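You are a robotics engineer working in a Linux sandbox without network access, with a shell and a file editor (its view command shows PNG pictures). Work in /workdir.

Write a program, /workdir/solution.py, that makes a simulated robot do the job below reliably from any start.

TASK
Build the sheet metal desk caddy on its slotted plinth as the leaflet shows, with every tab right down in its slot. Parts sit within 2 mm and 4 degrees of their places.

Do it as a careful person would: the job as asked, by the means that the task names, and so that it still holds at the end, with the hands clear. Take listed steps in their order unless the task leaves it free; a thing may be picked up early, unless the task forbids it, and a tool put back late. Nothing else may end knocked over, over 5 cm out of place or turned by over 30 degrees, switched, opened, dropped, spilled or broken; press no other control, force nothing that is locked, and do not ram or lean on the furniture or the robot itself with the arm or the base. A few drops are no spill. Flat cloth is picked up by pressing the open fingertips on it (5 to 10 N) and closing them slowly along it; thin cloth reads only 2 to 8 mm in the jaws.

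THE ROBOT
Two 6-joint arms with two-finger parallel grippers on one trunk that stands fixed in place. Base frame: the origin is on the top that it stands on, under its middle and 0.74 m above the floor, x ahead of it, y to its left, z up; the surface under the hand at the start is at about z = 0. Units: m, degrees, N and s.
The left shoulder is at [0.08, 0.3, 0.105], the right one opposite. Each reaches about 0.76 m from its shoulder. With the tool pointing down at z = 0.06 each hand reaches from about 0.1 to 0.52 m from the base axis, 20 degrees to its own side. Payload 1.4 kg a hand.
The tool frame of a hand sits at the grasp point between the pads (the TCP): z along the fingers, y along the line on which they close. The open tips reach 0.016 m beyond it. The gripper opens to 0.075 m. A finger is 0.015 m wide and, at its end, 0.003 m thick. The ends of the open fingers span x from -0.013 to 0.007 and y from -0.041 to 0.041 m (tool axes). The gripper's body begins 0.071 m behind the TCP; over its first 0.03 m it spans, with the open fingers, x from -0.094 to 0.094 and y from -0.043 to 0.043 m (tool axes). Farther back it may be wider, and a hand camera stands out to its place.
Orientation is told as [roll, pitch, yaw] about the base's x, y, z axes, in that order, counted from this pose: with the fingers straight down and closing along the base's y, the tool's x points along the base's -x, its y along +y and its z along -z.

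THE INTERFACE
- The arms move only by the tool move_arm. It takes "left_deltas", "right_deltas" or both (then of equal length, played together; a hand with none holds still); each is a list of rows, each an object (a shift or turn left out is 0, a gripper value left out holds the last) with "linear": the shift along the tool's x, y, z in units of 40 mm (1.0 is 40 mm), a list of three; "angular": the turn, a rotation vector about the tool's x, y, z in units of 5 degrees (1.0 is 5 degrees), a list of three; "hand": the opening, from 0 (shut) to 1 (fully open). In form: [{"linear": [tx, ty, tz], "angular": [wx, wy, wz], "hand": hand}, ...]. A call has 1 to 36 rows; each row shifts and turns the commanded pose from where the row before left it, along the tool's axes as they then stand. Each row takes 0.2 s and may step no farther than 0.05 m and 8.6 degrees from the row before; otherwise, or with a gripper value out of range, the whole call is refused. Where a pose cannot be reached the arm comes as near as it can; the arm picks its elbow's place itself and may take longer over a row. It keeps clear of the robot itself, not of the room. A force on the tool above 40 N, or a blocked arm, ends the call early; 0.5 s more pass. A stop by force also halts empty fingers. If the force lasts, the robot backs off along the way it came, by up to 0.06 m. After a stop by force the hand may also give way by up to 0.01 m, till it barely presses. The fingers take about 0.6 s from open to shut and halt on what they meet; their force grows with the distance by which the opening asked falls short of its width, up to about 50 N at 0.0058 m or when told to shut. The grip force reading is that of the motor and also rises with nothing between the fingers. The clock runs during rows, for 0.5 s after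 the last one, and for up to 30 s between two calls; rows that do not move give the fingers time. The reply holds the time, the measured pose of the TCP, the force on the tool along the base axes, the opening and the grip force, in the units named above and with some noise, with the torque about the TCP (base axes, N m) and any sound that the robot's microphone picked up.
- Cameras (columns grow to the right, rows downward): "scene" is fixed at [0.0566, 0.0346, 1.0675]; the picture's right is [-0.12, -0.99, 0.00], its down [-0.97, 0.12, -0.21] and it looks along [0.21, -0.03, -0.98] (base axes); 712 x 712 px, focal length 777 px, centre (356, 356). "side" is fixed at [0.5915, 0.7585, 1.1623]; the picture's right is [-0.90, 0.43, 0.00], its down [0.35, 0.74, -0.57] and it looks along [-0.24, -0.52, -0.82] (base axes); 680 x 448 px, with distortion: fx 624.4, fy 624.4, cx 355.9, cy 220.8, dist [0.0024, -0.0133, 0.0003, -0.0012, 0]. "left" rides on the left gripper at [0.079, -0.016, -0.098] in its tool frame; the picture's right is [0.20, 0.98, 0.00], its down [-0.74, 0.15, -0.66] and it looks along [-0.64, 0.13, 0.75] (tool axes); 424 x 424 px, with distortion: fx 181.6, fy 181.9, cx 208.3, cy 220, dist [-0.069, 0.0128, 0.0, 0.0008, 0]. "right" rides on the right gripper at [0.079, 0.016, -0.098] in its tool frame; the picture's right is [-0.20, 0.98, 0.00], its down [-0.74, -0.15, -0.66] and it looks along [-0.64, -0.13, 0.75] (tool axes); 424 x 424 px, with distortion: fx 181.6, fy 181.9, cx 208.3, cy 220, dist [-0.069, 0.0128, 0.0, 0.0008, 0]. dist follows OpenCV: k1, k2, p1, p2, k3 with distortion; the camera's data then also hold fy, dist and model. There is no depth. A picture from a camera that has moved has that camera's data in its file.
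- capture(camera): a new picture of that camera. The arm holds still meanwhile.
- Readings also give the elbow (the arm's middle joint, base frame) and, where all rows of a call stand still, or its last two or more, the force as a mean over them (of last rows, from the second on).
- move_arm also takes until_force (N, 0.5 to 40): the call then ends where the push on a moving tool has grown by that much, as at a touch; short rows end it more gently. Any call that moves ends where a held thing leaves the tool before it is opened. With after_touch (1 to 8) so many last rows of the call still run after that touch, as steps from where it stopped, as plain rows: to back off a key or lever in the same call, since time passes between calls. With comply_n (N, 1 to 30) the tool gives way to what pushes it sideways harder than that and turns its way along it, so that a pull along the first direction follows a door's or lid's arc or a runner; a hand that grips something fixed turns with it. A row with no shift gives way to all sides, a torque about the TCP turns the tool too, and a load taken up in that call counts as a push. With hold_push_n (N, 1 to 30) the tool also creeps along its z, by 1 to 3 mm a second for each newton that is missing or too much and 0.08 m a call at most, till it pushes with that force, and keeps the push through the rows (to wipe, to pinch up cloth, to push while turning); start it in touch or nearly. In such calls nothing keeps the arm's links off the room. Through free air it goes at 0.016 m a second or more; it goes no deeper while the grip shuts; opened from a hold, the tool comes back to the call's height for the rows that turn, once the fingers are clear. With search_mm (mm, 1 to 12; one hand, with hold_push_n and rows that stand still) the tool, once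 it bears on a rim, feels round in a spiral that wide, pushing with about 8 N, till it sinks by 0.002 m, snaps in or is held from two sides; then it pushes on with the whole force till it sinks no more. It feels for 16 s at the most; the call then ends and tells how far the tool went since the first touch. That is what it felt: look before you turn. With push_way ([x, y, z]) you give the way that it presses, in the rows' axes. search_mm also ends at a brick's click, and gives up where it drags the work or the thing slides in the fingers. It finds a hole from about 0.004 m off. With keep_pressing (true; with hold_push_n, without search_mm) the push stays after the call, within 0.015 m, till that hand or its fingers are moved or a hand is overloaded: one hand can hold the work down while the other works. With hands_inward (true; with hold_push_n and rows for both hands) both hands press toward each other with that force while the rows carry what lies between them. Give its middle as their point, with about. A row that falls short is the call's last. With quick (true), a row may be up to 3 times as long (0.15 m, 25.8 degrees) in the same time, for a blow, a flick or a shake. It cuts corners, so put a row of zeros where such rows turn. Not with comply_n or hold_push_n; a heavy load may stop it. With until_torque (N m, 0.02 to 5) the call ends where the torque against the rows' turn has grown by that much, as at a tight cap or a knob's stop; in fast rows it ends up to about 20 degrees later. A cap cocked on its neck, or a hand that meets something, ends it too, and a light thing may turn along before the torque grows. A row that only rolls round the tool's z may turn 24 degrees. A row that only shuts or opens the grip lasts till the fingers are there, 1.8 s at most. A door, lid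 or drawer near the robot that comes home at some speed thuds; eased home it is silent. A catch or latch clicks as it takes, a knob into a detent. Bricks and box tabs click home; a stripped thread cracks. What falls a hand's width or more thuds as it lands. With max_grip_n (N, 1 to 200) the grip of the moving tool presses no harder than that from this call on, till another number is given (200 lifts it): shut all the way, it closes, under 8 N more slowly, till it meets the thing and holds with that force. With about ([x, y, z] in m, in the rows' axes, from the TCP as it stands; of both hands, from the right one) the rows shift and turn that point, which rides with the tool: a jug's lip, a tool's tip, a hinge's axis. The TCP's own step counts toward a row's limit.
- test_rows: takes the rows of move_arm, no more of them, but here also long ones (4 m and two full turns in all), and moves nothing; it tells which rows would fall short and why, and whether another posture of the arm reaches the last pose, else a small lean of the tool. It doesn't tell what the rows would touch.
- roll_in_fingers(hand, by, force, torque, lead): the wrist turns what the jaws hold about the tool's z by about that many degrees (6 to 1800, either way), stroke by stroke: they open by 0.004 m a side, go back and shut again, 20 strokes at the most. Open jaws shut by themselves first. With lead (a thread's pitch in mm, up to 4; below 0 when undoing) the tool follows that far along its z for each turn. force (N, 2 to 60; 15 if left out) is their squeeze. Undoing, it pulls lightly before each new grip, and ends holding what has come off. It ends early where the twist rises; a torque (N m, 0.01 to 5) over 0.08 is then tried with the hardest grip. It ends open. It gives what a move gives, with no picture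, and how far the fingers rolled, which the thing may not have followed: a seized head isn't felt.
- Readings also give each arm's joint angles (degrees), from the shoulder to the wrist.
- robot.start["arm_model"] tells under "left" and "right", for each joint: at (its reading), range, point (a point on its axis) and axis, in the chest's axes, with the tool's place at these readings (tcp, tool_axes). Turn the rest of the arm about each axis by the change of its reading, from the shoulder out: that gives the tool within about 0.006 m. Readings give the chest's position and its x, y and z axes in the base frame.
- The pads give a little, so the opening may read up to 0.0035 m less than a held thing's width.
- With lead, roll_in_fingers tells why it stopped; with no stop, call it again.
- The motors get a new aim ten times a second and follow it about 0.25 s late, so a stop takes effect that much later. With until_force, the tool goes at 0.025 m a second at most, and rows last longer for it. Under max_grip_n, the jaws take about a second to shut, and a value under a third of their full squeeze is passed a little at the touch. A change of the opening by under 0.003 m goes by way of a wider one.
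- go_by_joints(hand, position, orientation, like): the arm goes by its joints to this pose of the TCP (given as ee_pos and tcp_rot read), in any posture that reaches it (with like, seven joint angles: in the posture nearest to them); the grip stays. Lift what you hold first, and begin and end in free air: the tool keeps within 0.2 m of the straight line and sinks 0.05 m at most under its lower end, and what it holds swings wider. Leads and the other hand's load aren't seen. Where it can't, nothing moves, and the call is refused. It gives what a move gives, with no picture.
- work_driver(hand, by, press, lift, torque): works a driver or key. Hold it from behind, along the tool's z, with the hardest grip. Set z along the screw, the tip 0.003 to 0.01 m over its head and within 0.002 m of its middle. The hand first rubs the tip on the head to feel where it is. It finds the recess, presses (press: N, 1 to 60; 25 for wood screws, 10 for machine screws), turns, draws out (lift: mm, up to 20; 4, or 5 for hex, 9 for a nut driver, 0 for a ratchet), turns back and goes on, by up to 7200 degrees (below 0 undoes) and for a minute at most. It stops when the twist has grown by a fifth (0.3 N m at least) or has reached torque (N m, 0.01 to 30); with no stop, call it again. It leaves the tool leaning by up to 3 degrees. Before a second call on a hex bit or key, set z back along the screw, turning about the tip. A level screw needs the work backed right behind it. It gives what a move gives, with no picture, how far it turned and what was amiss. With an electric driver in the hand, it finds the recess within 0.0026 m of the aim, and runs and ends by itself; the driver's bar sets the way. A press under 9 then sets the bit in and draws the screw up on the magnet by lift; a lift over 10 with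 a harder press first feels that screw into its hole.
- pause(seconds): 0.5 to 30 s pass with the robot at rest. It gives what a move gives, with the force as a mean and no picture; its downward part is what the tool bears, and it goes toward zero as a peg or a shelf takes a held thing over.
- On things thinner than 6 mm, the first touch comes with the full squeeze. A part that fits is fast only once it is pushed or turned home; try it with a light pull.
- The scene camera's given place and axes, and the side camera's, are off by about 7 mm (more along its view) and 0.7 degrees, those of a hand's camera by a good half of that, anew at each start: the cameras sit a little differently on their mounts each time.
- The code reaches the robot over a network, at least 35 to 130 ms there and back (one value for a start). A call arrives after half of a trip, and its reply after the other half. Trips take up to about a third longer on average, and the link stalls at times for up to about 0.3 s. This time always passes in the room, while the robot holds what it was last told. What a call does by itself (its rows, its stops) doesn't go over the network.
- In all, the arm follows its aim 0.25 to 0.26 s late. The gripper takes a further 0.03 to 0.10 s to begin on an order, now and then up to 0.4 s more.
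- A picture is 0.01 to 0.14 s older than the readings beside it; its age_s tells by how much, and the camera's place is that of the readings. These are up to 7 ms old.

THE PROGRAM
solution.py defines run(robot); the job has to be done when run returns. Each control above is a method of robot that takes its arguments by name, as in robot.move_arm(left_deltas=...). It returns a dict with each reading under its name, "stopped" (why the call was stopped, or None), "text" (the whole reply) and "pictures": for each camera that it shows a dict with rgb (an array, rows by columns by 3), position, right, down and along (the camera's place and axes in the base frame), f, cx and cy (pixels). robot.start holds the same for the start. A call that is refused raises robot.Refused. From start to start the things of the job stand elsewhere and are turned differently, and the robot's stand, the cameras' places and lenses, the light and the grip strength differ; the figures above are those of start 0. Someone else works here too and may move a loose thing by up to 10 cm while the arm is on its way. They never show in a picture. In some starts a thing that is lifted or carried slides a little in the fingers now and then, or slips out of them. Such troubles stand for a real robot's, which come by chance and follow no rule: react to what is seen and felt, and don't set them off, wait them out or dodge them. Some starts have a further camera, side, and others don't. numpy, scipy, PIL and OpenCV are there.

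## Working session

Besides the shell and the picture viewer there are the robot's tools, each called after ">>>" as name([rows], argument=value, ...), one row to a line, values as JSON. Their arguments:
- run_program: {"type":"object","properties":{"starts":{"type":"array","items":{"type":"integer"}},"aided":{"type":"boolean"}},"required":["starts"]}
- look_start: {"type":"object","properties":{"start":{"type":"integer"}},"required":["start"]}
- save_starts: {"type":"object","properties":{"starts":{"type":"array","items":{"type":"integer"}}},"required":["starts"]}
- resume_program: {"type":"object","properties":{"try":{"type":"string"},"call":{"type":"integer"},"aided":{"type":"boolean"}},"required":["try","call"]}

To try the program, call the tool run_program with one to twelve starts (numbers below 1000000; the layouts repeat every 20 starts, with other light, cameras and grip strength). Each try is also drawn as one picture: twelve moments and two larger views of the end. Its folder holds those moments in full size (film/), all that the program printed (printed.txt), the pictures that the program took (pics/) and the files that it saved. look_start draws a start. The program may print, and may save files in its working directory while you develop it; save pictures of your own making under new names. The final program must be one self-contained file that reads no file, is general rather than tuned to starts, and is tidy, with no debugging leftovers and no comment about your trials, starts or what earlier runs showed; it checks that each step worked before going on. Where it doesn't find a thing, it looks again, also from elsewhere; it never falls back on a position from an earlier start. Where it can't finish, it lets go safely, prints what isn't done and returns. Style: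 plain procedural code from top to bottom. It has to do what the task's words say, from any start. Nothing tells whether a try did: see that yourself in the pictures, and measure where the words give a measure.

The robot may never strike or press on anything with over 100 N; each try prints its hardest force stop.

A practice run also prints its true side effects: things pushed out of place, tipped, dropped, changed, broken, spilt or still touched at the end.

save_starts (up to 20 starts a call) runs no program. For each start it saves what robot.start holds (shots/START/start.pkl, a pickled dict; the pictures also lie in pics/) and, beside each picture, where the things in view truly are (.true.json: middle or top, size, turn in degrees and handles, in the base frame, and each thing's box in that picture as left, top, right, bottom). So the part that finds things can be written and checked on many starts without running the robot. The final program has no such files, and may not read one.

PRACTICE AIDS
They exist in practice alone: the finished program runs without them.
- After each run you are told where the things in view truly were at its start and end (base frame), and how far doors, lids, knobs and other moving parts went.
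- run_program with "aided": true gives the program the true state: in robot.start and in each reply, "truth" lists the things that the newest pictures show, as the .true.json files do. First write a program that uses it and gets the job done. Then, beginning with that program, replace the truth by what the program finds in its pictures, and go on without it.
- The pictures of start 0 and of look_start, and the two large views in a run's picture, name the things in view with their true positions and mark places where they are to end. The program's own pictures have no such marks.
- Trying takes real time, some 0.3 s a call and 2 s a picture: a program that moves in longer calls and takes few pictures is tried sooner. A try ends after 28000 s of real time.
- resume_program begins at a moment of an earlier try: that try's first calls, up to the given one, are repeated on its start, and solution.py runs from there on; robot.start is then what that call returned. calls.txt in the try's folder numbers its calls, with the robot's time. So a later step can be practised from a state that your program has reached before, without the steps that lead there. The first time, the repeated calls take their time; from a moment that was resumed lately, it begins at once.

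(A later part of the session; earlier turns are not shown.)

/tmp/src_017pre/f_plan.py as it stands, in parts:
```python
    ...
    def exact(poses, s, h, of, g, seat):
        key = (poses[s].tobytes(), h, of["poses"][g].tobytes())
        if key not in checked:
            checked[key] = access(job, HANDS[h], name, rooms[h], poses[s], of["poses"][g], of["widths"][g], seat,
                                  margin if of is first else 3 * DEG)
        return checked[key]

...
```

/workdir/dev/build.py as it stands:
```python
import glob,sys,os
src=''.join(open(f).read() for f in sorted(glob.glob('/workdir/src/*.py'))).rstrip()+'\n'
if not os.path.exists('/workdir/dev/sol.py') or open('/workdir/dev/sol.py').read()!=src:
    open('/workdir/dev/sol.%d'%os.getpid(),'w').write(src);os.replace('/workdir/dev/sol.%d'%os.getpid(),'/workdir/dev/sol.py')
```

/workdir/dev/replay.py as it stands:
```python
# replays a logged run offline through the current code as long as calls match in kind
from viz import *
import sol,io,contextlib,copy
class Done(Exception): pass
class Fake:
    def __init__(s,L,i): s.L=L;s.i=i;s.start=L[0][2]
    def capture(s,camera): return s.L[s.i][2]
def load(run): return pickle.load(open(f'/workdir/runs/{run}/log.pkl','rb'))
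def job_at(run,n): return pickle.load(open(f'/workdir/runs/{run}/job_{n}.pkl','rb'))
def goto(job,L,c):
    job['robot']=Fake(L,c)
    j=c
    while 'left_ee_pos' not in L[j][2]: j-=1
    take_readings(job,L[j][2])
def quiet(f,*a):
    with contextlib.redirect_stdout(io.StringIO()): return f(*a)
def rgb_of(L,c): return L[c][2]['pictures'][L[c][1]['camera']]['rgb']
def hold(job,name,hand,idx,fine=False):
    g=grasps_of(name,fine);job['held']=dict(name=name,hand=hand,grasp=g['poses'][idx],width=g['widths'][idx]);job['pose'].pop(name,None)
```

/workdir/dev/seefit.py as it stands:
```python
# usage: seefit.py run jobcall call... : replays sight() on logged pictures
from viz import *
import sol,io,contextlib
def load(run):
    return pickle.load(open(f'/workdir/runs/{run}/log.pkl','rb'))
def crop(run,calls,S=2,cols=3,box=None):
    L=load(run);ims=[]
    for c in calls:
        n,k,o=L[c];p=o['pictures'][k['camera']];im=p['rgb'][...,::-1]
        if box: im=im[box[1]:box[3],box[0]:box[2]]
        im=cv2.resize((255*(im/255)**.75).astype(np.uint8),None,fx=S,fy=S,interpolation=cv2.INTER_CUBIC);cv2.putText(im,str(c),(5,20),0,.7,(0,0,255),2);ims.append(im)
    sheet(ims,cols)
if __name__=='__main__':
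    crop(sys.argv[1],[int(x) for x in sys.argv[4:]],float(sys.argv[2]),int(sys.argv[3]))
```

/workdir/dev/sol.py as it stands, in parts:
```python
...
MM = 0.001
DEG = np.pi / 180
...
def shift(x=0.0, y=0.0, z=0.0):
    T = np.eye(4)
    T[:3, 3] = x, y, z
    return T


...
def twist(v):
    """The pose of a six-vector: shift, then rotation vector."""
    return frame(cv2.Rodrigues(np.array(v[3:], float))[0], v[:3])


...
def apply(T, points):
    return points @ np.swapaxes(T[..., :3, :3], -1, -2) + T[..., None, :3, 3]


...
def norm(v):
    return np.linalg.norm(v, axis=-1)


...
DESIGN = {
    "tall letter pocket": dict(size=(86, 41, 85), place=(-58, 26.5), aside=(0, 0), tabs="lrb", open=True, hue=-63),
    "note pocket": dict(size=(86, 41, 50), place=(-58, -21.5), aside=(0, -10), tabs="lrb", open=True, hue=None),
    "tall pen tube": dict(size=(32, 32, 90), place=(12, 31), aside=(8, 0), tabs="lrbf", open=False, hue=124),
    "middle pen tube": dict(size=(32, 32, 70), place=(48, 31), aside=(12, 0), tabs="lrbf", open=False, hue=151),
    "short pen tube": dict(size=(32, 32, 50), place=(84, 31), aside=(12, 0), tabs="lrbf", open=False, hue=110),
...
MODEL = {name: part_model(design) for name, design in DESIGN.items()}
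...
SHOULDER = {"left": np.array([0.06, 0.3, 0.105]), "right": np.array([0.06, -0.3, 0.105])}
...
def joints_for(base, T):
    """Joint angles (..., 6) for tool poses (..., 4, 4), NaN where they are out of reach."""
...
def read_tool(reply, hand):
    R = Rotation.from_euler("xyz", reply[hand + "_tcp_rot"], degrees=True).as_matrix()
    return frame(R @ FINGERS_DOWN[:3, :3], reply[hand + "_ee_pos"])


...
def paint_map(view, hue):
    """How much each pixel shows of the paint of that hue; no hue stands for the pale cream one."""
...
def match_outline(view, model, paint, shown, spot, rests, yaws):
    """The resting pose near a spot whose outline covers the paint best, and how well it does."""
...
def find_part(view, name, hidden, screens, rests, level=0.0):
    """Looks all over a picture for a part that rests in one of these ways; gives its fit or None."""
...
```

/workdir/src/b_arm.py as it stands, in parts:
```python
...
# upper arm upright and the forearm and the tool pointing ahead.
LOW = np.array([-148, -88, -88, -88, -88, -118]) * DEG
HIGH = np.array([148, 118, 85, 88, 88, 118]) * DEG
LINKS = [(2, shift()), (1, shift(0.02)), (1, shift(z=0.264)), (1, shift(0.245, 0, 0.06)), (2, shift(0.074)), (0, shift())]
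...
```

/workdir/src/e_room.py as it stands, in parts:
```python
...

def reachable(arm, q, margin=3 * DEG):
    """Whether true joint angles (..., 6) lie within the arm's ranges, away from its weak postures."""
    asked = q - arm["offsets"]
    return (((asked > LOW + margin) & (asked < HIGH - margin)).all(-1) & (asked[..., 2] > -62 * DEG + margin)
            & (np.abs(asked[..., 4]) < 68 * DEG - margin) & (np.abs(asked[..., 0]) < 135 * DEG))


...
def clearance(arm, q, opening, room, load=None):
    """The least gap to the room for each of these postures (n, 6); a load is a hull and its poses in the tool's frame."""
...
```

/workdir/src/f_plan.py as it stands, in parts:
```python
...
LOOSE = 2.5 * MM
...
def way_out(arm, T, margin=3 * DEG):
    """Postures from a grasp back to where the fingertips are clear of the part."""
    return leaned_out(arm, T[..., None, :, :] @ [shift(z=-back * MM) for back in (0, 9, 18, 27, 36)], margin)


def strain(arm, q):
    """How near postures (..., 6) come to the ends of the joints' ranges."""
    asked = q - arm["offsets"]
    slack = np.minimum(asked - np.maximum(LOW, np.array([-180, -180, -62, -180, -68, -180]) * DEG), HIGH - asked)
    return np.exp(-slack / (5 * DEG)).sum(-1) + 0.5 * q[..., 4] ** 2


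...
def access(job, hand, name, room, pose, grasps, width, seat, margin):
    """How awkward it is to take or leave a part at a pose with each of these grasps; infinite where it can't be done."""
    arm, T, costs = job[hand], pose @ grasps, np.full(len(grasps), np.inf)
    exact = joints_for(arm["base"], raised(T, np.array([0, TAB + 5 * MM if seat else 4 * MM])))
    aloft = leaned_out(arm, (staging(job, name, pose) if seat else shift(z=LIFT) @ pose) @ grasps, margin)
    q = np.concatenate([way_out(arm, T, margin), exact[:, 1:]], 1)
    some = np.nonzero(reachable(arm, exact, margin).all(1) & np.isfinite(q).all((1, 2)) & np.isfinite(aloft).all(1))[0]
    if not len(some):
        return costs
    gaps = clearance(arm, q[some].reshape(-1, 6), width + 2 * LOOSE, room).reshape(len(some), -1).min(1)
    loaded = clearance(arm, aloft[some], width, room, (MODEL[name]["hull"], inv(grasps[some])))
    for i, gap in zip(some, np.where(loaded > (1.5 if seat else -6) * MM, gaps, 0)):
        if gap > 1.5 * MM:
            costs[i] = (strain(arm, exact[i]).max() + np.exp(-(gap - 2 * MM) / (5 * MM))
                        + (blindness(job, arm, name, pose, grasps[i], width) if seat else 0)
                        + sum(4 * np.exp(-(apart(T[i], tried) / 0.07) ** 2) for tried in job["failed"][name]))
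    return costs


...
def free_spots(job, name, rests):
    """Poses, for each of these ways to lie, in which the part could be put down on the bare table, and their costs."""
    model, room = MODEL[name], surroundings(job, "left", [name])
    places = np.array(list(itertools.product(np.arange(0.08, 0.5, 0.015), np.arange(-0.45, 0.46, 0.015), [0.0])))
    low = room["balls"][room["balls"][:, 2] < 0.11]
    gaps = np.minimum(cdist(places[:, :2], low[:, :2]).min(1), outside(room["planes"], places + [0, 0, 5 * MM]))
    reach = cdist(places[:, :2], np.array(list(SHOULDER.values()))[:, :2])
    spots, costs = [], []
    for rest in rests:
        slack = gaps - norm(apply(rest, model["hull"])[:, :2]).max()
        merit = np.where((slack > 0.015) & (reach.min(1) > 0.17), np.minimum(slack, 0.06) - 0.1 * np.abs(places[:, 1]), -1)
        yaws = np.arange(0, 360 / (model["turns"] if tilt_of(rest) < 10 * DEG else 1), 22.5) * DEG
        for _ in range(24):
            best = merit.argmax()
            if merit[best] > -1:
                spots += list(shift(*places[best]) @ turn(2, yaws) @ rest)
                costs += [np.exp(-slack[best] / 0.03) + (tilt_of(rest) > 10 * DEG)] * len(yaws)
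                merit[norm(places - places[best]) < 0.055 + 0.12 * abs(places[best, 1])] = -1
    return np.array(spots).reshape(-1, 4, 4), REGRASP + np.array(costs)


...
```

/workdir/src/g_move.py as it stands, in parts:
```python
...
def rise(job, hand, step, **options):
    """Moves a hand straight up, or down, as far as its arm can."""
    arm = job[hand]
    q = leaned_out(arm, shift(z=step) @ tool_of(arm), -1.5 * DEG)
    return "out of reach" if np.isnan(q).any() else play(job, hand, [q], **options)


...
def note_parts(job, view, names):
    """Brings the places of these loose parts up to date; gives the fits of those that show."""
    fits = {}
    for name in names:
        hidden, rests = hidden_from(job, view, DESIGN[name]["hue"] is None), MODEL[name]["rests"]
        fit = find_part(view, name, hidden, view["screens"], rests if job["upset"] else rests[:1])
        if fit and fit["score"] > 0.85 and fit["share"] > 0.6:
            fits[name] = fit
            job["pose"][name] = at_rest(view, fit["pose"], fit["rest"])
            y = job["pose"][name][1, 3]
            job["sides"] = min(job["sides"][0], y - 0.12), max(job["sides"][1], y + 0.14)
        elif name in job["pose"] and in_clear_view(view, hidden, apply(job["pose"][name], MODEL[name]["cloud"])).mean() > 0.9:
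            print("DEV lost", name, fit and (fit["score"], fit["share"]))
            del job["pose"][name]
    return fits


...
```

```bash
cd /workdir/dev; export OMP_NUM_THREADS=1; cat > t28.py <<'E'
from replay import *
np.set_printoptions(linewidth=200,suppress=True,precision=1)
run=sys.argv[1];hand=sys.argv[2];L=load(run)
last=None;C=None
for c,(n,k,o) in enumerate(L):
    if hand+'_ee_pos' not in o: continue
    T=read_tool(o,hand)
    if C is None: C=T.copy()
    if n=='move_arm' and hand+'_deltas' in k and last is not None:
        G=last.copy()
        for r in k[hand+'_deltas']:
            s=twist(np.r_[np.array(r.get('linear',[0,0,0]))*.04,np.array(r.get('angular',[0,0,0]))*5*DEG]);G=G@s;C=C@s
        if int(sys.argv[3])<=c<int(sys.argv[4]):
            print(c,'goal',joints_for(SHOULDER[hand],G)/DEG,'got',joints_for(SHOULDER[hand],T)/DEG,'C',joints_for(SHOULDER[hand],C)/DEG,'C-M',(C-T)[:3,3]*1000,o['stopped'] and 'STOP')
    last=T
E
python t28.py 017_start3 right 160 236; python seefit.py 017_start3 1.3 3 220 222 228 2>&1 | tail -1;  python seefit.py 017_start3 1.3 2 220 222
```

```text
160 goal [ 21.4  34.2 -21.   80.5   3.9  31.2] got [ 21.4  33.4 -20.7  80.3   4.   31.1] C [ 21.4  34.  -20.1  79.9   4.2  30.9] C-M [-1.3 -0.1 -6.1] None
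162 goal [ 21.9  33.8 -24.9  84.3   3.2  31.9] got [ 21.7  34.2 -23.9  83.3   3.6  31.3] C [ 21.9  34.4 -24.2  83.9   3.4  31.7] C-M [-1.2  0.4  0.6] None
163 goal [ 21.1  34.1 -22.6  82.1   4.5  30.4] got [ 21.4  34.2 -22.5  82.2   4.   31.2] C [ 21.3  34.3 -23.   82.7   4.3  30.8] C-M [-0.2 -0.3  1.4] None
164 goal [ 21.4  34.2 -20.3  80.    4.   31.2] got [ 21.4  33.6 -20.8  80.5   4.   31.2] C [ 21.3  34.3 -20.7  80.4   4.3  30.8] C-M [-0.7 -0.  -4. ] None
165 goal [ 21.4  33.6 -20.   79.7   4.   31.2] got [ 21.4  33.8 -19.5  79.3   4.1  31.2] C [ 21.3  34.3 -19.9  79.6   4.3  30.8] C-M [-0.1 -0.5 -1.2] None
166 goal [ 21.4  33.8 -18.8  78.5   4.1  31.2] got [ 21.5  33.7 -19.2  78.9   4.1  31.3] C [ 21.3  34.3 -19.1  78.9   4.3  30.8] C-M [-0.1 -1.5 -4. ] None
168 goal [ 21.5  33.6 -19.9  79.6   4.1  31.3] got [ 21.3  33.7 -19.3  79.1   4.1  31.2] C [ 21.3  34.3 -19.8  79.6   4.3  30.8] C-M [-0.  -0.1 -0.7] None
169 goal [ 21.3  33.7 -19.3  79.1   4.1  31.2] got [ 21.4  33.9 -19.4  79.2   4.1  31.2] C [ 21.3  34.3 -19.8  79.6   4.3  30.8] C-M [ 0.1 -0.3 -0.2] None
170 goal [ 21.   35.6 -30.3  88.3   4.1  30.9] got [ 21.   35.2 -29.   84.8   4.4  30.8] C [ 20.9  36.  -30.9  88.8   4.3  30.4] C-M [-8.6 -4.4  4.5] None
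172 goal [-14.1 -28.    4.4  68.9   0.2  -1.2] got [-12.6 -23.2  -3.3  74.6  -1.7  -1.2] C [-13.1 -23.5  -3.1  74.3  -1.5  -1.9] C-M [-0.6 -2.2  1. ] None
174 goal [-40.8   7.8  15.7  67.3  -5.8 -54.3] got [-40.8   7.3  15.3  67.2  -5.7 -54.5] C [-41.1   7.9  15.1  67.2  -5.9 -54.8] C-M [-0.4 -2.2 -1.5] None
176 goal [-41.3   7.9  17.3  65.3  -6.6 -54.7] got [-41.3   8.2  17.3  65.3  -6.4 -54.9] C [-41.6   8.5  17.   65.2  -6.7 -55. ] C-M [-0.3 -2.2 -0.1] None
177 goal [-41.9   9.   22.3  59.1  -6.6 -55.3] got [-42.    8.5  22.9  58.5  -6.6 -55.4] C [-42.1   9.4  22.   59.1  -6.9 -55.5] C-M [ 0.2 -2.3  0.2] None
178 goal [-42.    8.5  22.9  58.5  -6.6 -55.4] got [-42.1   8.8  22.8  58.8  -6.7 -55.5] C [-42.1   9.4  22.   59.1  -6.9 -55.5] C-M [ 1.5 -2.1  0.7] None
179 goal [-42.1   7.4  18.7  64.2  -6.7 -55.5] got [-42.1   8.1  18.9  64.   -6.7 -55.4] C [-42.1   8.   18.   64.5  -6.9 -55.5] C-M [ 1.6 -2.2  4.7] None
181 goal [ 18.7  41.2 -31.1  82.5   3.8  28.6] got [ 18.5  40.7 -30.6  82.    3.2  28.3] C [ 18.6  41.3 -31.8  83.    3.2  28.4] C-M [-0.   0.9  1.4] None
183 goal [ 19.4  40.6 -30.5  84.    4.9  28.6] got [ 19.2  41.  -31.   84.    4.7  28.8] C [ 19.5  41.2 -31.7  85.    4.9  28.7] C-M [-1.9  1.6  2.4] None
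184 goal [ 19.4  40.6 -29.7  83.2   4.9  28.6] got [ 19.5  41.1 -30.5  84.    4.8  28.8] C [ 19.6  40.7 -30.4  84.2   5.1  28.6] C-M [-1.3  0.9  2.7] None
185 goal [ 19.5  41.1 -28.6  82.2   4.8  28.8] got [ 19.4  40.9 -28.8  82.6   4.9  28.8] C [ 19.6  40.6 -28.5  82.3   5.1  28.6] C-M [-0.5  1.5  0.5] None
186 goal [ 19.4  40.9 -28.   81.8   4.9  28.8] got [ 19.5  40.3 -27.8  81.8   4.9  28.8] C [ 19.6  40.6 -27.7  81.5   5.1  28.6] C-M [-0.   1.3 -2.6] None
188 goal [ 19.9  40.9 -31.9  85.1   4.1  29.5] got [ 19.9  41.1 -31.4  84.2   4.6  29.1] C [ 20.   41.2 -31.8  84.8   4.3  29.2] C-M [-1.5 -0.5  1.2] None
189 goal [ 19.3  41.1 -30.2  83.    5.5  28.2] got [ 19.6  41.1 -29.9  83.2   4.9  28.6] C [ 19.4  41.1 -30.5  83.6   5.1  28.3] C-M [ 0.4 -0.5  2.2] None
190 goal [ 19.6  41.  -27.6  80.9   4.9  28.6] got [ 19.7  40.5 -28.2  81.6   4.8  28.7] C [ 19.4  41.  -28.1  81.3   5.2  28.3] C-M [ 0.7 -0.7 -4.1] None
191 goal [ 19.7  40.4 -27.4  80.8   4.8  28.7] got [ 19.6  40.5 -28.1  81.4   4.9  28.7] C [ 19.4  41.  -27.3  80.5   5.2  28.3] C-M [ 0.4 -0.8 -7.1] None
193 goal [ 19.9  41.  -32.5  85.4   3.9  29.4] got [ 19.7  41.3 -31.1  84.    4.4  28.9] C [ 19.7  41.5 -31.5  84.4   4.1  29.1] C-M [ 0.3 -0.8  0.1] None
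194 goal [ 19.1  41.2 -29.8  82.8   5.3  28. ] got [ 19.4  41.5 -30.7  83.6   4.8  28.5] C [ 19.1  41.4 -30.2  83.2   5.   28.2] C-M [ 0.4 -2.2 -1.8] None
195 goal [ 19.4  41.4 -28.7  81.6   4.8  28.5] got [ 19.4  40.9 -28.8  82.    4.9  28.7] C [ 19.1  41.4 -28.2  81.3   5.   28.2] C-M [ 1.3 -2.  -5.9] None
196 goal [ 19.4  40.8 -28.   81.2   4.9  28.7] got [ 19.4  41.  -28.9  82.    4.8  28.6] C [ 19.1  41.4 -27.5  80.5   5.   28.2] C-M [ 0.8 -1.8 -9. ] None
198 goal [ 19.7  41.5 -33.7  86.4   3.9  29.4] got [ 19.5  41.2 -30.7  84.    4.3  28.9] C [ 19.4  41.7 -32.   84.7   4.   28.9] C-M [ 1.6 -0.5  1.4] None
199 goal [ 18.9  41.1 -29.5  82.8   5.2  28. ] got [ 19.2  41.3 -30.4  83.3   4.7  28.4] C [ 18.8  41.6 -30.7  83.6   4.9  28. ] C-M [ 0.7 -2.  -0.9] None
200 goal [ 19.2  41.2 -28.5  81.5   4.7  28.4] got [ 18.9  41.1 -29.2  82.1   4.8  28.2] C [ 18.8  41.6 -28.8  81.7   4.9  28. ] C-M [-0.3 -0.3 -4.4] None
201 goal [ 18.9  41.1 -28.4  81.3   4.8  28.2] got [ 18.9  40.6 -28.4  81.4   4.9  28.3] C [ 18.8  41.5 -28.   80.9   4.9  28. ] C-M [-0.  -0.5 -7.8] None
203 goal [ 19.5  41.1 -33.4  86.1   4.   29.2] got [ 19.2  41.8 -32.1  84.2   4.4  28.9] C [ 19.5  42.  -33.   85.7   4.1  28.9] C-M [-3.2 -0.3  2.6] None
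204 goal [ 18.6  41.7 -30.9  83.    5.3  28. ] got [ 19.   41.8 -30.9  83.9   4.8  28.3] C [ 18.9  41.9 -31.6  84.4   5.   28. ] C-M [ 0.8 -0.5  2.3] None
205 goal [ 19.   41.7 -28.8  81.9   4.8  28.3] got [ 19.1  41.7 -30.   82.8   4.8  28.4] C [ 18.9  41.8 -29.6  82.4   5.   28. ] C-M [-0.  -0.9 -3. ] None
206 goal [ 19.1  41.6 -29.2  82.    4.8  28.4] got [ 19.1  41.3 -29.4  82.4   4.8  28.4] C [ 18.9  41.8 -28.7  81.6   5.   28. ] C-M [ 0.2 -0.8 -6.4] None
208 goal [ 19.7  41.4 -33.4  86.2   4.1  29.3] got [ 19.4  41.5 -31.7  84.    4.5  28.6] C [ 19.5  41.9 -32.6  85.4   4.2  28.9] C-M [-2.2 -0.4  1.7] None
209 goal [ 18.8  41.4 -30.4  82.8   5.4  27.7] got [ 19.1  41.5 -30.9  83.7   4.8  28.5] C [ 18.9  41.7 -31.2  84.1   5.1  28. ] C-M [-0.1 -1.3 -0. ] None
210 goal [ 19.1  41.4 -28.8  81.7   4.8  28.5] got [ 19.1  41.6 -28.3  81.5   4.9  28.5] C [ 18.9  41.7 -29.1  82.    5.1  28. ] C-M [ 1.2 -0.8  3.1] None
211 goal [ 19.1  41.6 -27.5  80.7   4.9  28.5] got [ 19.   41.5 -28.   81.2   4.9  28.5] C [ 18.9  41.7 -28.3  81.3   5.1  28. ] C-M [ 0.9 -0.5  0. ] None
213 goal [ 19.   41.5 -28.6  81.8   4.9  28.5] got [ 19.1  41.5 -28.   81.3   4.9  28.5] C [ 18.9  41.7 -28.8  81.8   5.1  28. ] C-M [ 1.1 -0.7  2.2] None
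214 goal [ 19.1  41.5 -28.   81.3   4.9  28.5] got [ 19.   41.5 -28.   81.3   5.2  28.4] C [ 18.9  41.7 -28.8  81.8   5.1  28. ] C-M [ 1.4 -1.   2.3] None
215 goal [ 18.6  41.4 -36.6  87.9   5.1  28. ] got [ 18.8  41.6 -36.   84.    5.1  27.6] C [ 18.5  41.7 -37.6  88.5   5.   27.6] C-M [-11.3  -6.2   8.8] None
217 goal [-14.1 -28.    4.4  68.9   0.2  -1.2] got [-12.6 -23.6  -4.2  76.   -2.1  -1. ] C [-13.3 -23.3  -4.9  76.   -1.7  -1.5] C-M [ 1.  -2.4  3.1] None
219 goal [ 49.9  55.6 -54.2  85.    0.2  14.9] got [ 49.3  55.4 -54.9  82.7  -0.1  14.5] C [ 49.6  55.2 -54.   85.   -0.2  14.5] C-M [-9.5 -8.7 -1.4] None
221 goal [ 50.   55.1 -53.7  84.7   0.8  14.8] got [ 50.1  55.  -52.4  83.2   0.6  14.6] C [ 50.2  54.9 -52.7  87.    0.7  14.8] C-M [-11.1 -10.3   4.6] None
223 goal [ 50.1  54.1 -50.1  82.1   0.5  14.9] got [ 50.1  54.4 -50.1  83.4   0.8  14.6] C [ 50.3  53.9 -50.3  85.9   0.6  15.1] C-M [-7.5 -6.   6.1] None
224 goal [ 50.2  53.  -41.9  75.    0.5  14.9] got [ 50.2  51.4 -42.4  78.6   0.6  15.3] C [ 50.4  52.1 -41.3  77.2   0.3  15.4] C-M [  0.2   1.1 -10. ] None
225 goal [ 50.2  53.  -41.9  75.    0.5  14.9] got [ 50.   51.1 -41.9  78.6   0.6  15.1] C [ 50.3  53.8 -41.   73.7   0.2  15. ] C-M [  8.2  11.1 -27. ] STOP
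227 goal [ 50.1  55.  -53.7  84.9   0.5  14.9] got [ 50.   54.1 -51.7  82.7   0.5  15. ] C [ 50.4  56.7 -50.9  79.1   0.   14.8] C-M [  5.2   8.7 -24.6] None
228 goal [-14.1 -28.    4.4  68.9   0.2  -1.2] got [-12.7 -26.8   2.3  70.1  -0.8  -0.8] C [-10.5 -30.6  12.4  63.   -2.    0.9] C-M [  4.8   6.3 -29. ] None
230 goal [ 44.5  46.2 -35.8  69.8  29.7 -79.1] got [ 44.   45.2 -34.5  69.   29.4 -78.9] C [ 44.7  48.5 -33.8  64.9  29.2 -79.2] C-M [  3.9  11.5 -28.6] None
232 goal [ 44.9  46.5 -36.5  70.1  29.9 -78.8] got [ 45.1  46.5 -36.1  70.   29.7 -78.9] C [ 45.6  49.8 -35.9  66.   29.7 -79.1] C-M [  5.2  11.9 -26.4] None
234 goal [ 45.4  45.9 -33.7  67.2  30.  -78. ] got [ 45.4  46.8 -35.2  68.3  29.9 -78.5] C [ 46.   49.4 -33.7  63.3  30.  -78.3] C-M [  4.5  11.6 -26. ] None
235 goal [ 47.1  46.7 -29.7  61.5  29.8 -76.2] got [ 47.2  46.8 -29.3  60.8  30.  -75.9] C [ 47.6  49.9 -29.3  57.   29.9 -76. ] C-M [  5.4  10.6 -23.3] None
KeyError: 'camera'
```

```bash
cd /workdir; cp -r src /tmp/src_017; python - <<'E'
import re
def sub(f,a,b,n=1):
    s=open(f).read(); assert s.count(a)>=1,(f,a); open(f,'w').write(s.replace(a,b) if n==0 else s.replace(a,b,n))
sub('src/b_arm.py','''LOW = np.array([-148, -88, -88, -88, -88, -118]) * DEG
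HIGH = np.array([148, 118, 85, 88, 88, 118]) * DEG''','''# The ranges leave out the weak postures, with the arm stretched or the wrist bent far sideways.
LOW = np.array([-138, -88, -62, -88, -68, -118]) * DEG
HIGH = np.array([138, 118, 85, 86, 68, 118]) * DEG''')
sub('src/e_room.py','''def reachable(arm, q, margin=3 * DEG):
    """Whether true joint angles (..., 6) lie within the arm's ranges, away from its weak postures."""
    asked = q - arm["offsets"]
    return (((asked > LOW + margin) & (asked < HIGH - margin)).all(-1) & (asked[..., 2] > -62 * DEG + margin)
            & (np.abs(asked[..., 4]) < 68 * DEG - margin) & (np.abs(asked[..., 0]) < 135 * DEG))
''','''def slack(arm, q):
    """How far true joint angles (..., 6), and their readings too, are from the ends of their ranges."""
    return np.minimum(q - LOW - np.maximum(arm["offsets"], 0), HIGH - q + np.minimum(arm["offsets"], 0))


def reachable(arm, q, margin=3 * DEG):
    return (slack(arm, q) > margin).all(-1)
''')
sub('src/f_plan.py','''    asked = q - arm["offsets"]
    slack = np.minimum(asked - np.maximum(LOW, np.array([-180, -180, -62, -180, -68, -180]) * DEG), HIGH - asked)
    return np.exp(-slack / (5 * DEG)).sum(-1) + 0.5 * q[..., 4] ** 2''','''    return np.exp(-slack(arm, q) / (5 * DEG)).sum(-1) + 0.5 * q[..., 4] ** 2''')
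sub('src/f_plan.py','''        slack = gaps - norm(apply(rest, model["hull"])[:, :2]).max()
        merit = np.where((slack > 0.015) & (reach.min(1) > 0.17), np.minimum(slack, 0.06) - 0.1 * np.abs(places[:, 1]), -1)''','''        spare = gaps - norm(apply(rest, model["hull"])[:, :2]).max()
        merit = np.where((spare > 0.015) & (reach.min(1) > 0.17), np.minimum(spare, 0.06) - 0.1 * np.abs(places[:, 1]), -1)''')
sub('src/f_plan.py','np.exp(-slack[best] / 0.03)','np.exp(-spare[best] / 0.03)')
sub('src/f_plan.py','''    q = np.concatenate([way_out(arm, T, margin), exact[:, 1:]], 1)
''','''    q = way_out(arm, T, margin)
''')
sub('src/f_plan.py','''    gaps = clearance(arm, q[some].reshape(-1, 6), width + 2 * LOOSE, room).reshape(len(some), -1).min(1)
''','''    gaps = np.min([clearance(arm, way[some].reshape(-1, 6), opening, room).reshape(len(some), -1).min(1)
                   for way, opening in ((q, width + 2 * LOOSE), (exact, width - 1 * MM))], 0)
''')
sub('src/h_job.py','-1.5 * DEG','-1 * DEG',0)
sub('src/g_move.py','-1.5 * DEG','-1 * DEG',0)
E
python dev/build.py; cat dev/t16.py; export OMP_NUM_THREADS=1 OPENBLAS_NUM_THREADS=1; (timeout 550 python dev/t16.py 0 10 > /tmp/t16a.txt 2>&1 &  timeout 550 python dev/t16.py 10 20 > /tmp/t16b.txt 2>&1; wait); cat /tmp/t16a.txt /tmp/t16b.txt | cut -c1-250
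```

```text
from viz import *
import time,os,sol,collections,io,contextlib
def truth(s):
    tr={t['name']:t for c in ('scene','left','right','side') if os.path.exists(f'/workdir/shots/{s}/pics/000_{c}.true.json') for t in json.load(open(f'/workdir/shots/{s}/pics/000_{c}.true.json'))['things']}
    return tr
tT=lambda t:shift(*t['centre'][:2],0)@turn(2,t['yaw']*DEG)
def mount(h):
    k=1 if h=='left' else -1
    return frame(Rotation.from_matrix(np.array([[.2*k,.98,0],[-.74,.15*k,-.66],[-.64,.13*k,.75]]).T).as_matrix(),[.079,-.016*k,-.098])
def parked(h): return PARK+[(22 if h=='left' else -15)*DEG,0,0,0,0,0]
def fake(s,rng):
    tr=truth(s)
    job=dict(placed=[],held=None,failed=collections.defaultdict(list),pose={n:tT(tr[n])@shift(z=TAB) for n in DESIGN if n in tr},leaflet=tT(tr['leaflet'])@turn(2,np.pi/2)@shift(-.09))
    job['pose'][PLINTH]=tT(tr['slotted plinth'])@shift(z=.018)
    for n in DESIGN:
        if n not in job['pose']: job['pose'][n]=free_spots(dict(job,sides=(-.5,.5),left=dict(base=SHOULDER['left'],q=PARK),right=dict(base=SHOULDER['right'],q=PARK)),n,MODEL[n]['rests'][:1])[0][-1]
    ys=[T[1,3] for T in job['pose'].values()];job['sides']=(min(-.5,min(ys)-.12),max(.52,max(ys)+.14))
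    for h in HANDS: job[h]=dict(base=SHOULDER[h],offsets=rng.normal(size=6)*np.array([1.3,.5,.5,2.5,1.3,3.5])*DEG,q=parked(h),mount=mount(h))
    return job
def quiet(f,*a):
    with contextlib.redirect_stdout(io.StringIO()): return f(*a)
def do(job,n,routes=True,verbose=False):
    txt=''
    for k in range(6):
        t0=time.time();p=plan_part(job,n) if verbose else quiet(plan_part,job,n);t1=time.time()
        if p is None: return txt+' NONE(%.0f)'%(t1-t0)
        arm=job[p['hand']];room=surroundings(job,p['hand'],[n]);G=p['grasp']
        txt+=' %s%s%d c%.1f'%(p['hand'][0],'w' if p['width']<.01 else 'a',np.degrees(np.arctan2(G[2,0],-G[2,2])).round(),p['cost'])
        if p['seat']:
            b=blindness(job,arm,n,p['pose'],G,p['width']);txt+=' B%.1f'%b if b>1 else ''
        if routes:
            a=way_out(arm,job['pose'][n]@G);a[2]=leaned_out(arm,shift(z=LIFT)@job['pose'][n]@G)
            b=leaned_out(arm,staging(job,n,p['pose'])@G) if p['seat'] else leaned_out(arm,shift(z=LIFT)@p['pose']@G)
            r0=find_route(arm,arm['q'],a[-1],p['width']+.016,surroundings(job,p['hand']))
            load=(MODEL[n]['hull'],inv(G))
            r=find_route(arm,a[2],b,p['width'],room,load)
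            txt+=('!0' if r0 is None else '')+('!1' if r is None else ' h%d/%d'%(apply(tool_at(arm['base'],filled(arm,[a[2],*r],.02))@load[1],load[0])[...,2].min(1).max()*1000,len(r)))
        txt+='(%.0f,%.0f)'%(t1-t0,time.time()-t1)
        job['pose'][n]=p['pose']
        if p['seat']: return txt
    return txt+' LOOP'
if __name__=='__main__':
  for n in DESIGN: print(n,len(grasps_of(n)['poses']),len(MODEL[n]['rests']))
  for s in range(int(sys.argv[1]),int(sys.argv[2])):
    job=fake(s,np.random.default_rng(s));out=[]
    for n in DESIGN:
        out.append(do(job,n,verbose=len(sys.argv)>3))
        job['pose'][n]=seats(job,n)[0];job['placed'].append(n)
    print(s,' |'.join(out),flush=True)
tall letter pocket 908 6
note pocket 946 6
tall pen tube 824 3
middle pen tube 824 3
short pen tube 824 3
clip well 932 5
ticket pocket 1238 8
0  lw0 c0.8 h34/3(0,0) | rw-23 c1.6 h98/4(0,0) | ra-15 c1.4 h38/1(1,0) | la-7 c1.4 B1.1 h37/2(2,0) | ra7 c1.0 h83/4(1,0) | lw-7 c1.7 h144/5(3,1) | rw0 c1.9 h32/2(1,0)
1  rw-7 c0.8 h32/2(0,0) | rw-23 c1.3 h33/2(0,0) | ra-15 c1.3 B1.1 h129/4(1,1) | la-38 c1.4 h35/2(1,0) | la-38 c1.3 h64/3(2,0) | lw-23 c2.0 h33/2(1,0) | rw-7 c2.8 h94/5(0,1)
2  lw-15 c1.4 h35/2(0,0) | rw0 c1.2 h38/1(0,0) | ra-7 c1.3 B1.1 h32/2(1,0) | la15 c1.0 h46/1(1,0) | ra-15 c1.9 B1.1 h34/4(1,1) | lw-15 c2.1 h92/4(2,0) | rw-7 c1.8 h32/2(1,0)
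3  lw-30 c1.7 h56/3(0,0) | rw7 c1.8 h39/3(0,0) | ra-7 c1.3 B1.1 h44/2(1,0) | ra-7 c1.5 B1.1 h84/4(2,0) | ra0 c1.4 B1.1 h36/1(1,0) | rw-7 c1.7 h48/2(2,1) | rw-7 c1.0 h33/2(1,0)
4  lw-15 c0.9 h37/2(0,0) | rw-23 c1.2 h92/4(0,0) | ra-15 c0.7 h51/1(1,0) | ra-30 c1.4 h85/4(2,0) | ra15 c0.7 h35/2(1,0) | rw-15 c1.7 h43/3(4,0) | rw-7 c1.0 h89/3(1,0)
5  rw-7 c1.3 h40/2(0,0) | rw-23 c1.5 h35/4(0,1) | ra-15 c0.6 h110/6(1,1) | ra-23 c1.5 h68/2(1,0) | ra-15 c2.6 h127/4(3,1) | lw-30 c2.1 h66/3(3,0) | rw0 c1.8 h141/6(1,2)
6  lw-7 c0.8 h49/2(0,0) | rw0 c5.1 h27/1(1,0) rw-23 c1.3 h55/3(0,0) | ra-23 c0.7 h55/2(1,0) | la-7 c1.7 B1.1 h66/3(2,0) | ra7 c0.6 h32/2(1,0) | lw-7 c1.7 h110/5(2,3) | rw-7 c1.0 h35/2(1,0)
7  lw-7 c1.0 h34/2(0,0) | rw-23 c1.2 h88/4(0,1) | ra-15 c1.4 B1.1 h41/3(1,0) | ra-15 c1.9 B1.1 h40/3(2,0) | ra-7 c1.7 B1.1 h36/2(2,0) | lw-15 c2.3 h114/4(2,1) | ra15 c1.5 h39/3(2,1)
8  lw-15 c1.4 h40/2(0,0) | rw-23 c1.4 h47/4(0,1) | ra-23 c0.6 h49/2(0,0) | ra15 c0.6 h49/3(1,0) | ra7 c0.5 h32/2(2,0) | rw-15 c1.7 h44/3(3,1) | rw-7 c1.0 h37/2(1,0)
9  lw-7 c1.6 h39/2(0,0) | rw-7 c1.3 h148/5(0,1) | ra-15 c0.6 h75/3(2,0) | la-23 c1.4 h74/3(1,1) | ra7 c0.5 h124/6(2,2) | lw-15 c1.7 h32/2(3,0) | rw0 c1.1 h130/5(1,1)
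tall letter pocket 908 6
note pocket 946 6
tall pen tube 824 3
middle pen tube 824 3
short pen tube 824 3
clip well 932 5
ticket pocket 1238 8
10  rw-23 c1.2 h42/3(0,0) | rw-23 c1.4 h106/5(0,0) | la-23 c0.6 h65/2(1,0) | la-38 c1.3 h37/2(1,0) | ra-7 c1.5 B1.1 h100/5(1,1) | lw-15 c1.7 h35/2(2,0) | ra-7 c1.7 h104/6(1,1)
11  lw7 c1.5 h99/4(0,0) | rw-23 c1.4 h108/4(0,0) | ra-15 c1.6 h56/2(1,0) | la-7 c1.4 B1.1 h34/2(2,0) | ra-7 c1.6 B1.1 h41/2(3,0) | lw0 c1.9 h152/5(3,1) | rw-7 c1.0 h36/1(0,0)
12  lw-7 c0.9 h60/3(0,1) | rw0 c1.2 h40/2(0,0) | ra-7 c1.3 B1.1 h39/3(1,0) | la0 c1.4 B1.1 h36/2(1,0) | ra-7 c1.5 B1.1 h35/2(2,0) | lw-15 c1.7 h41/3(3,0) | ra7 c1.1 h107/5(1,0)
13  rw-15 c1.0 h33/2(0,0) | rw-23 c1.3 h72/2(0,0) | ra23 c0.7 h49/4(1,1) | ra-38 c1.4 h88/6(1,1) | ra7 c0.5 h31/2(1,0) | la0 c4.9 h24/1(5,0) rw-15 c1.7 h49/3(3,0) | rw-15 c2.0 h32/2(1,0)
14  rw-7 c1.3 h45/2(0,0) | rw0 c1.8 h41/2(0,0) | la-23 c0.6 h39/2(1,0) | la-38 c1.2 h49/2(1,0) | ra7 c1.3 h150/5(2,3) | rw-15 c3.7 B1.3 h136/4(5,1) | rw15 c2.7 h66/4(2,1)
15  lw-7 c0.8 h32/2(0,0) | rw0 c5.6 h23/1(2,0) lw-7 c1.3 h36/2(1,0) | ra23 c0.8 h42/1(2,0) | ra-38 c1.4 h48/3(2,1) | ra7 c0.8 h32/2(1,0) | lw-30 c2.9 h130/4(4,1) | rw-7 c1.1 h32/2(1,0)
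16  lw-30 c1.7 h61/1(0,0) | rw0 c1.2 h42/3(0,0) | ra-15 c1.3 B1.1 h43/3(1,0) | la15 c0.9 h53/3(1,1) | la15 c0.8 h43/3(2,1) | lw-45 c3.9 h40/2(1,1) | rw0 c1.3 h98/5(2,1)
17  lw-30 c1.3 h32/2(0,0) | rw0 c1.2 h68/2(1,0) | la-30 c0.7 h90/3(1,0) | la-38 c1.2 h33/2(1,0) | ra7 c0.7 h48/6(2,2) | lw-15 c1.7 h46/2(5,0) | rw0 c1.0 h53/3(1,1)
18  lw-7 c5.2 h111/6(1,1) rw0 c0.8 h41/3(0,0) | rw0 c1.3 h106/6(0,1) | ra-7 c1.2 B1.1 h42/3(2,0) | la15 c1.1 h37/2(3,0) | ra0 c1.4 B1.1 h88/5(2,1) | rw-7 c2.0 h40/3(3,0) | rw-15 c2.5 h57/4(2,2)
19  lw0 c1.3 h61/4(0,1) | rw0 c5.4 h95/5(1,1) lw-23 c1.4 h37/2(0,0) | ra-23 c0.5 h48/2(1,0) | la0 c1.5 B1.1 h41/4(2,1) | ra-38 c1.1 h34/2(2,0) | lw0 c1.7 h35/3(4,0) | rw-7 c1.0 h33/2(2,0)
```

```bash
cd /workdir; python - <<'E'
def sub(f,a,b,n=1):
    s=open(f).read(); assert s.count(a)>=1,(f,a); open(f,'w').write(s.replace(a,b) if n==0 else s.replace(a,b,n))
sub('src/g_move.py','''        fit = find_part(view, name, hidden, view["screens"], rests if job["upset"] else rests[:1])
''','''        if "joints" not in view and name in job["pose"]:
            pose, shown = job["pose"][name], 1 - hidden.astype(np.float32)
            spot = pose[:3, 3] * [1, 1, 0]
            score, *match = match_outline(view, MODEL[name], paint_map(view, DESIGN[name]["hue"]) * shown, shown, spot,
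                                          [shift(*-spot) @ pose], [0])
            print("DEV confirm", name, "%.2f" % score, score and (match[2] - spot).round(4))
            if score > 0.85 and norm(match[2] - spot) < 0.012:
                continue
        fit = find_part(view, name, hidden, view["screens"], rests if job["upset"] else rests[:1])
''')
E
python dev/build.py
```

```text
(no output)
```

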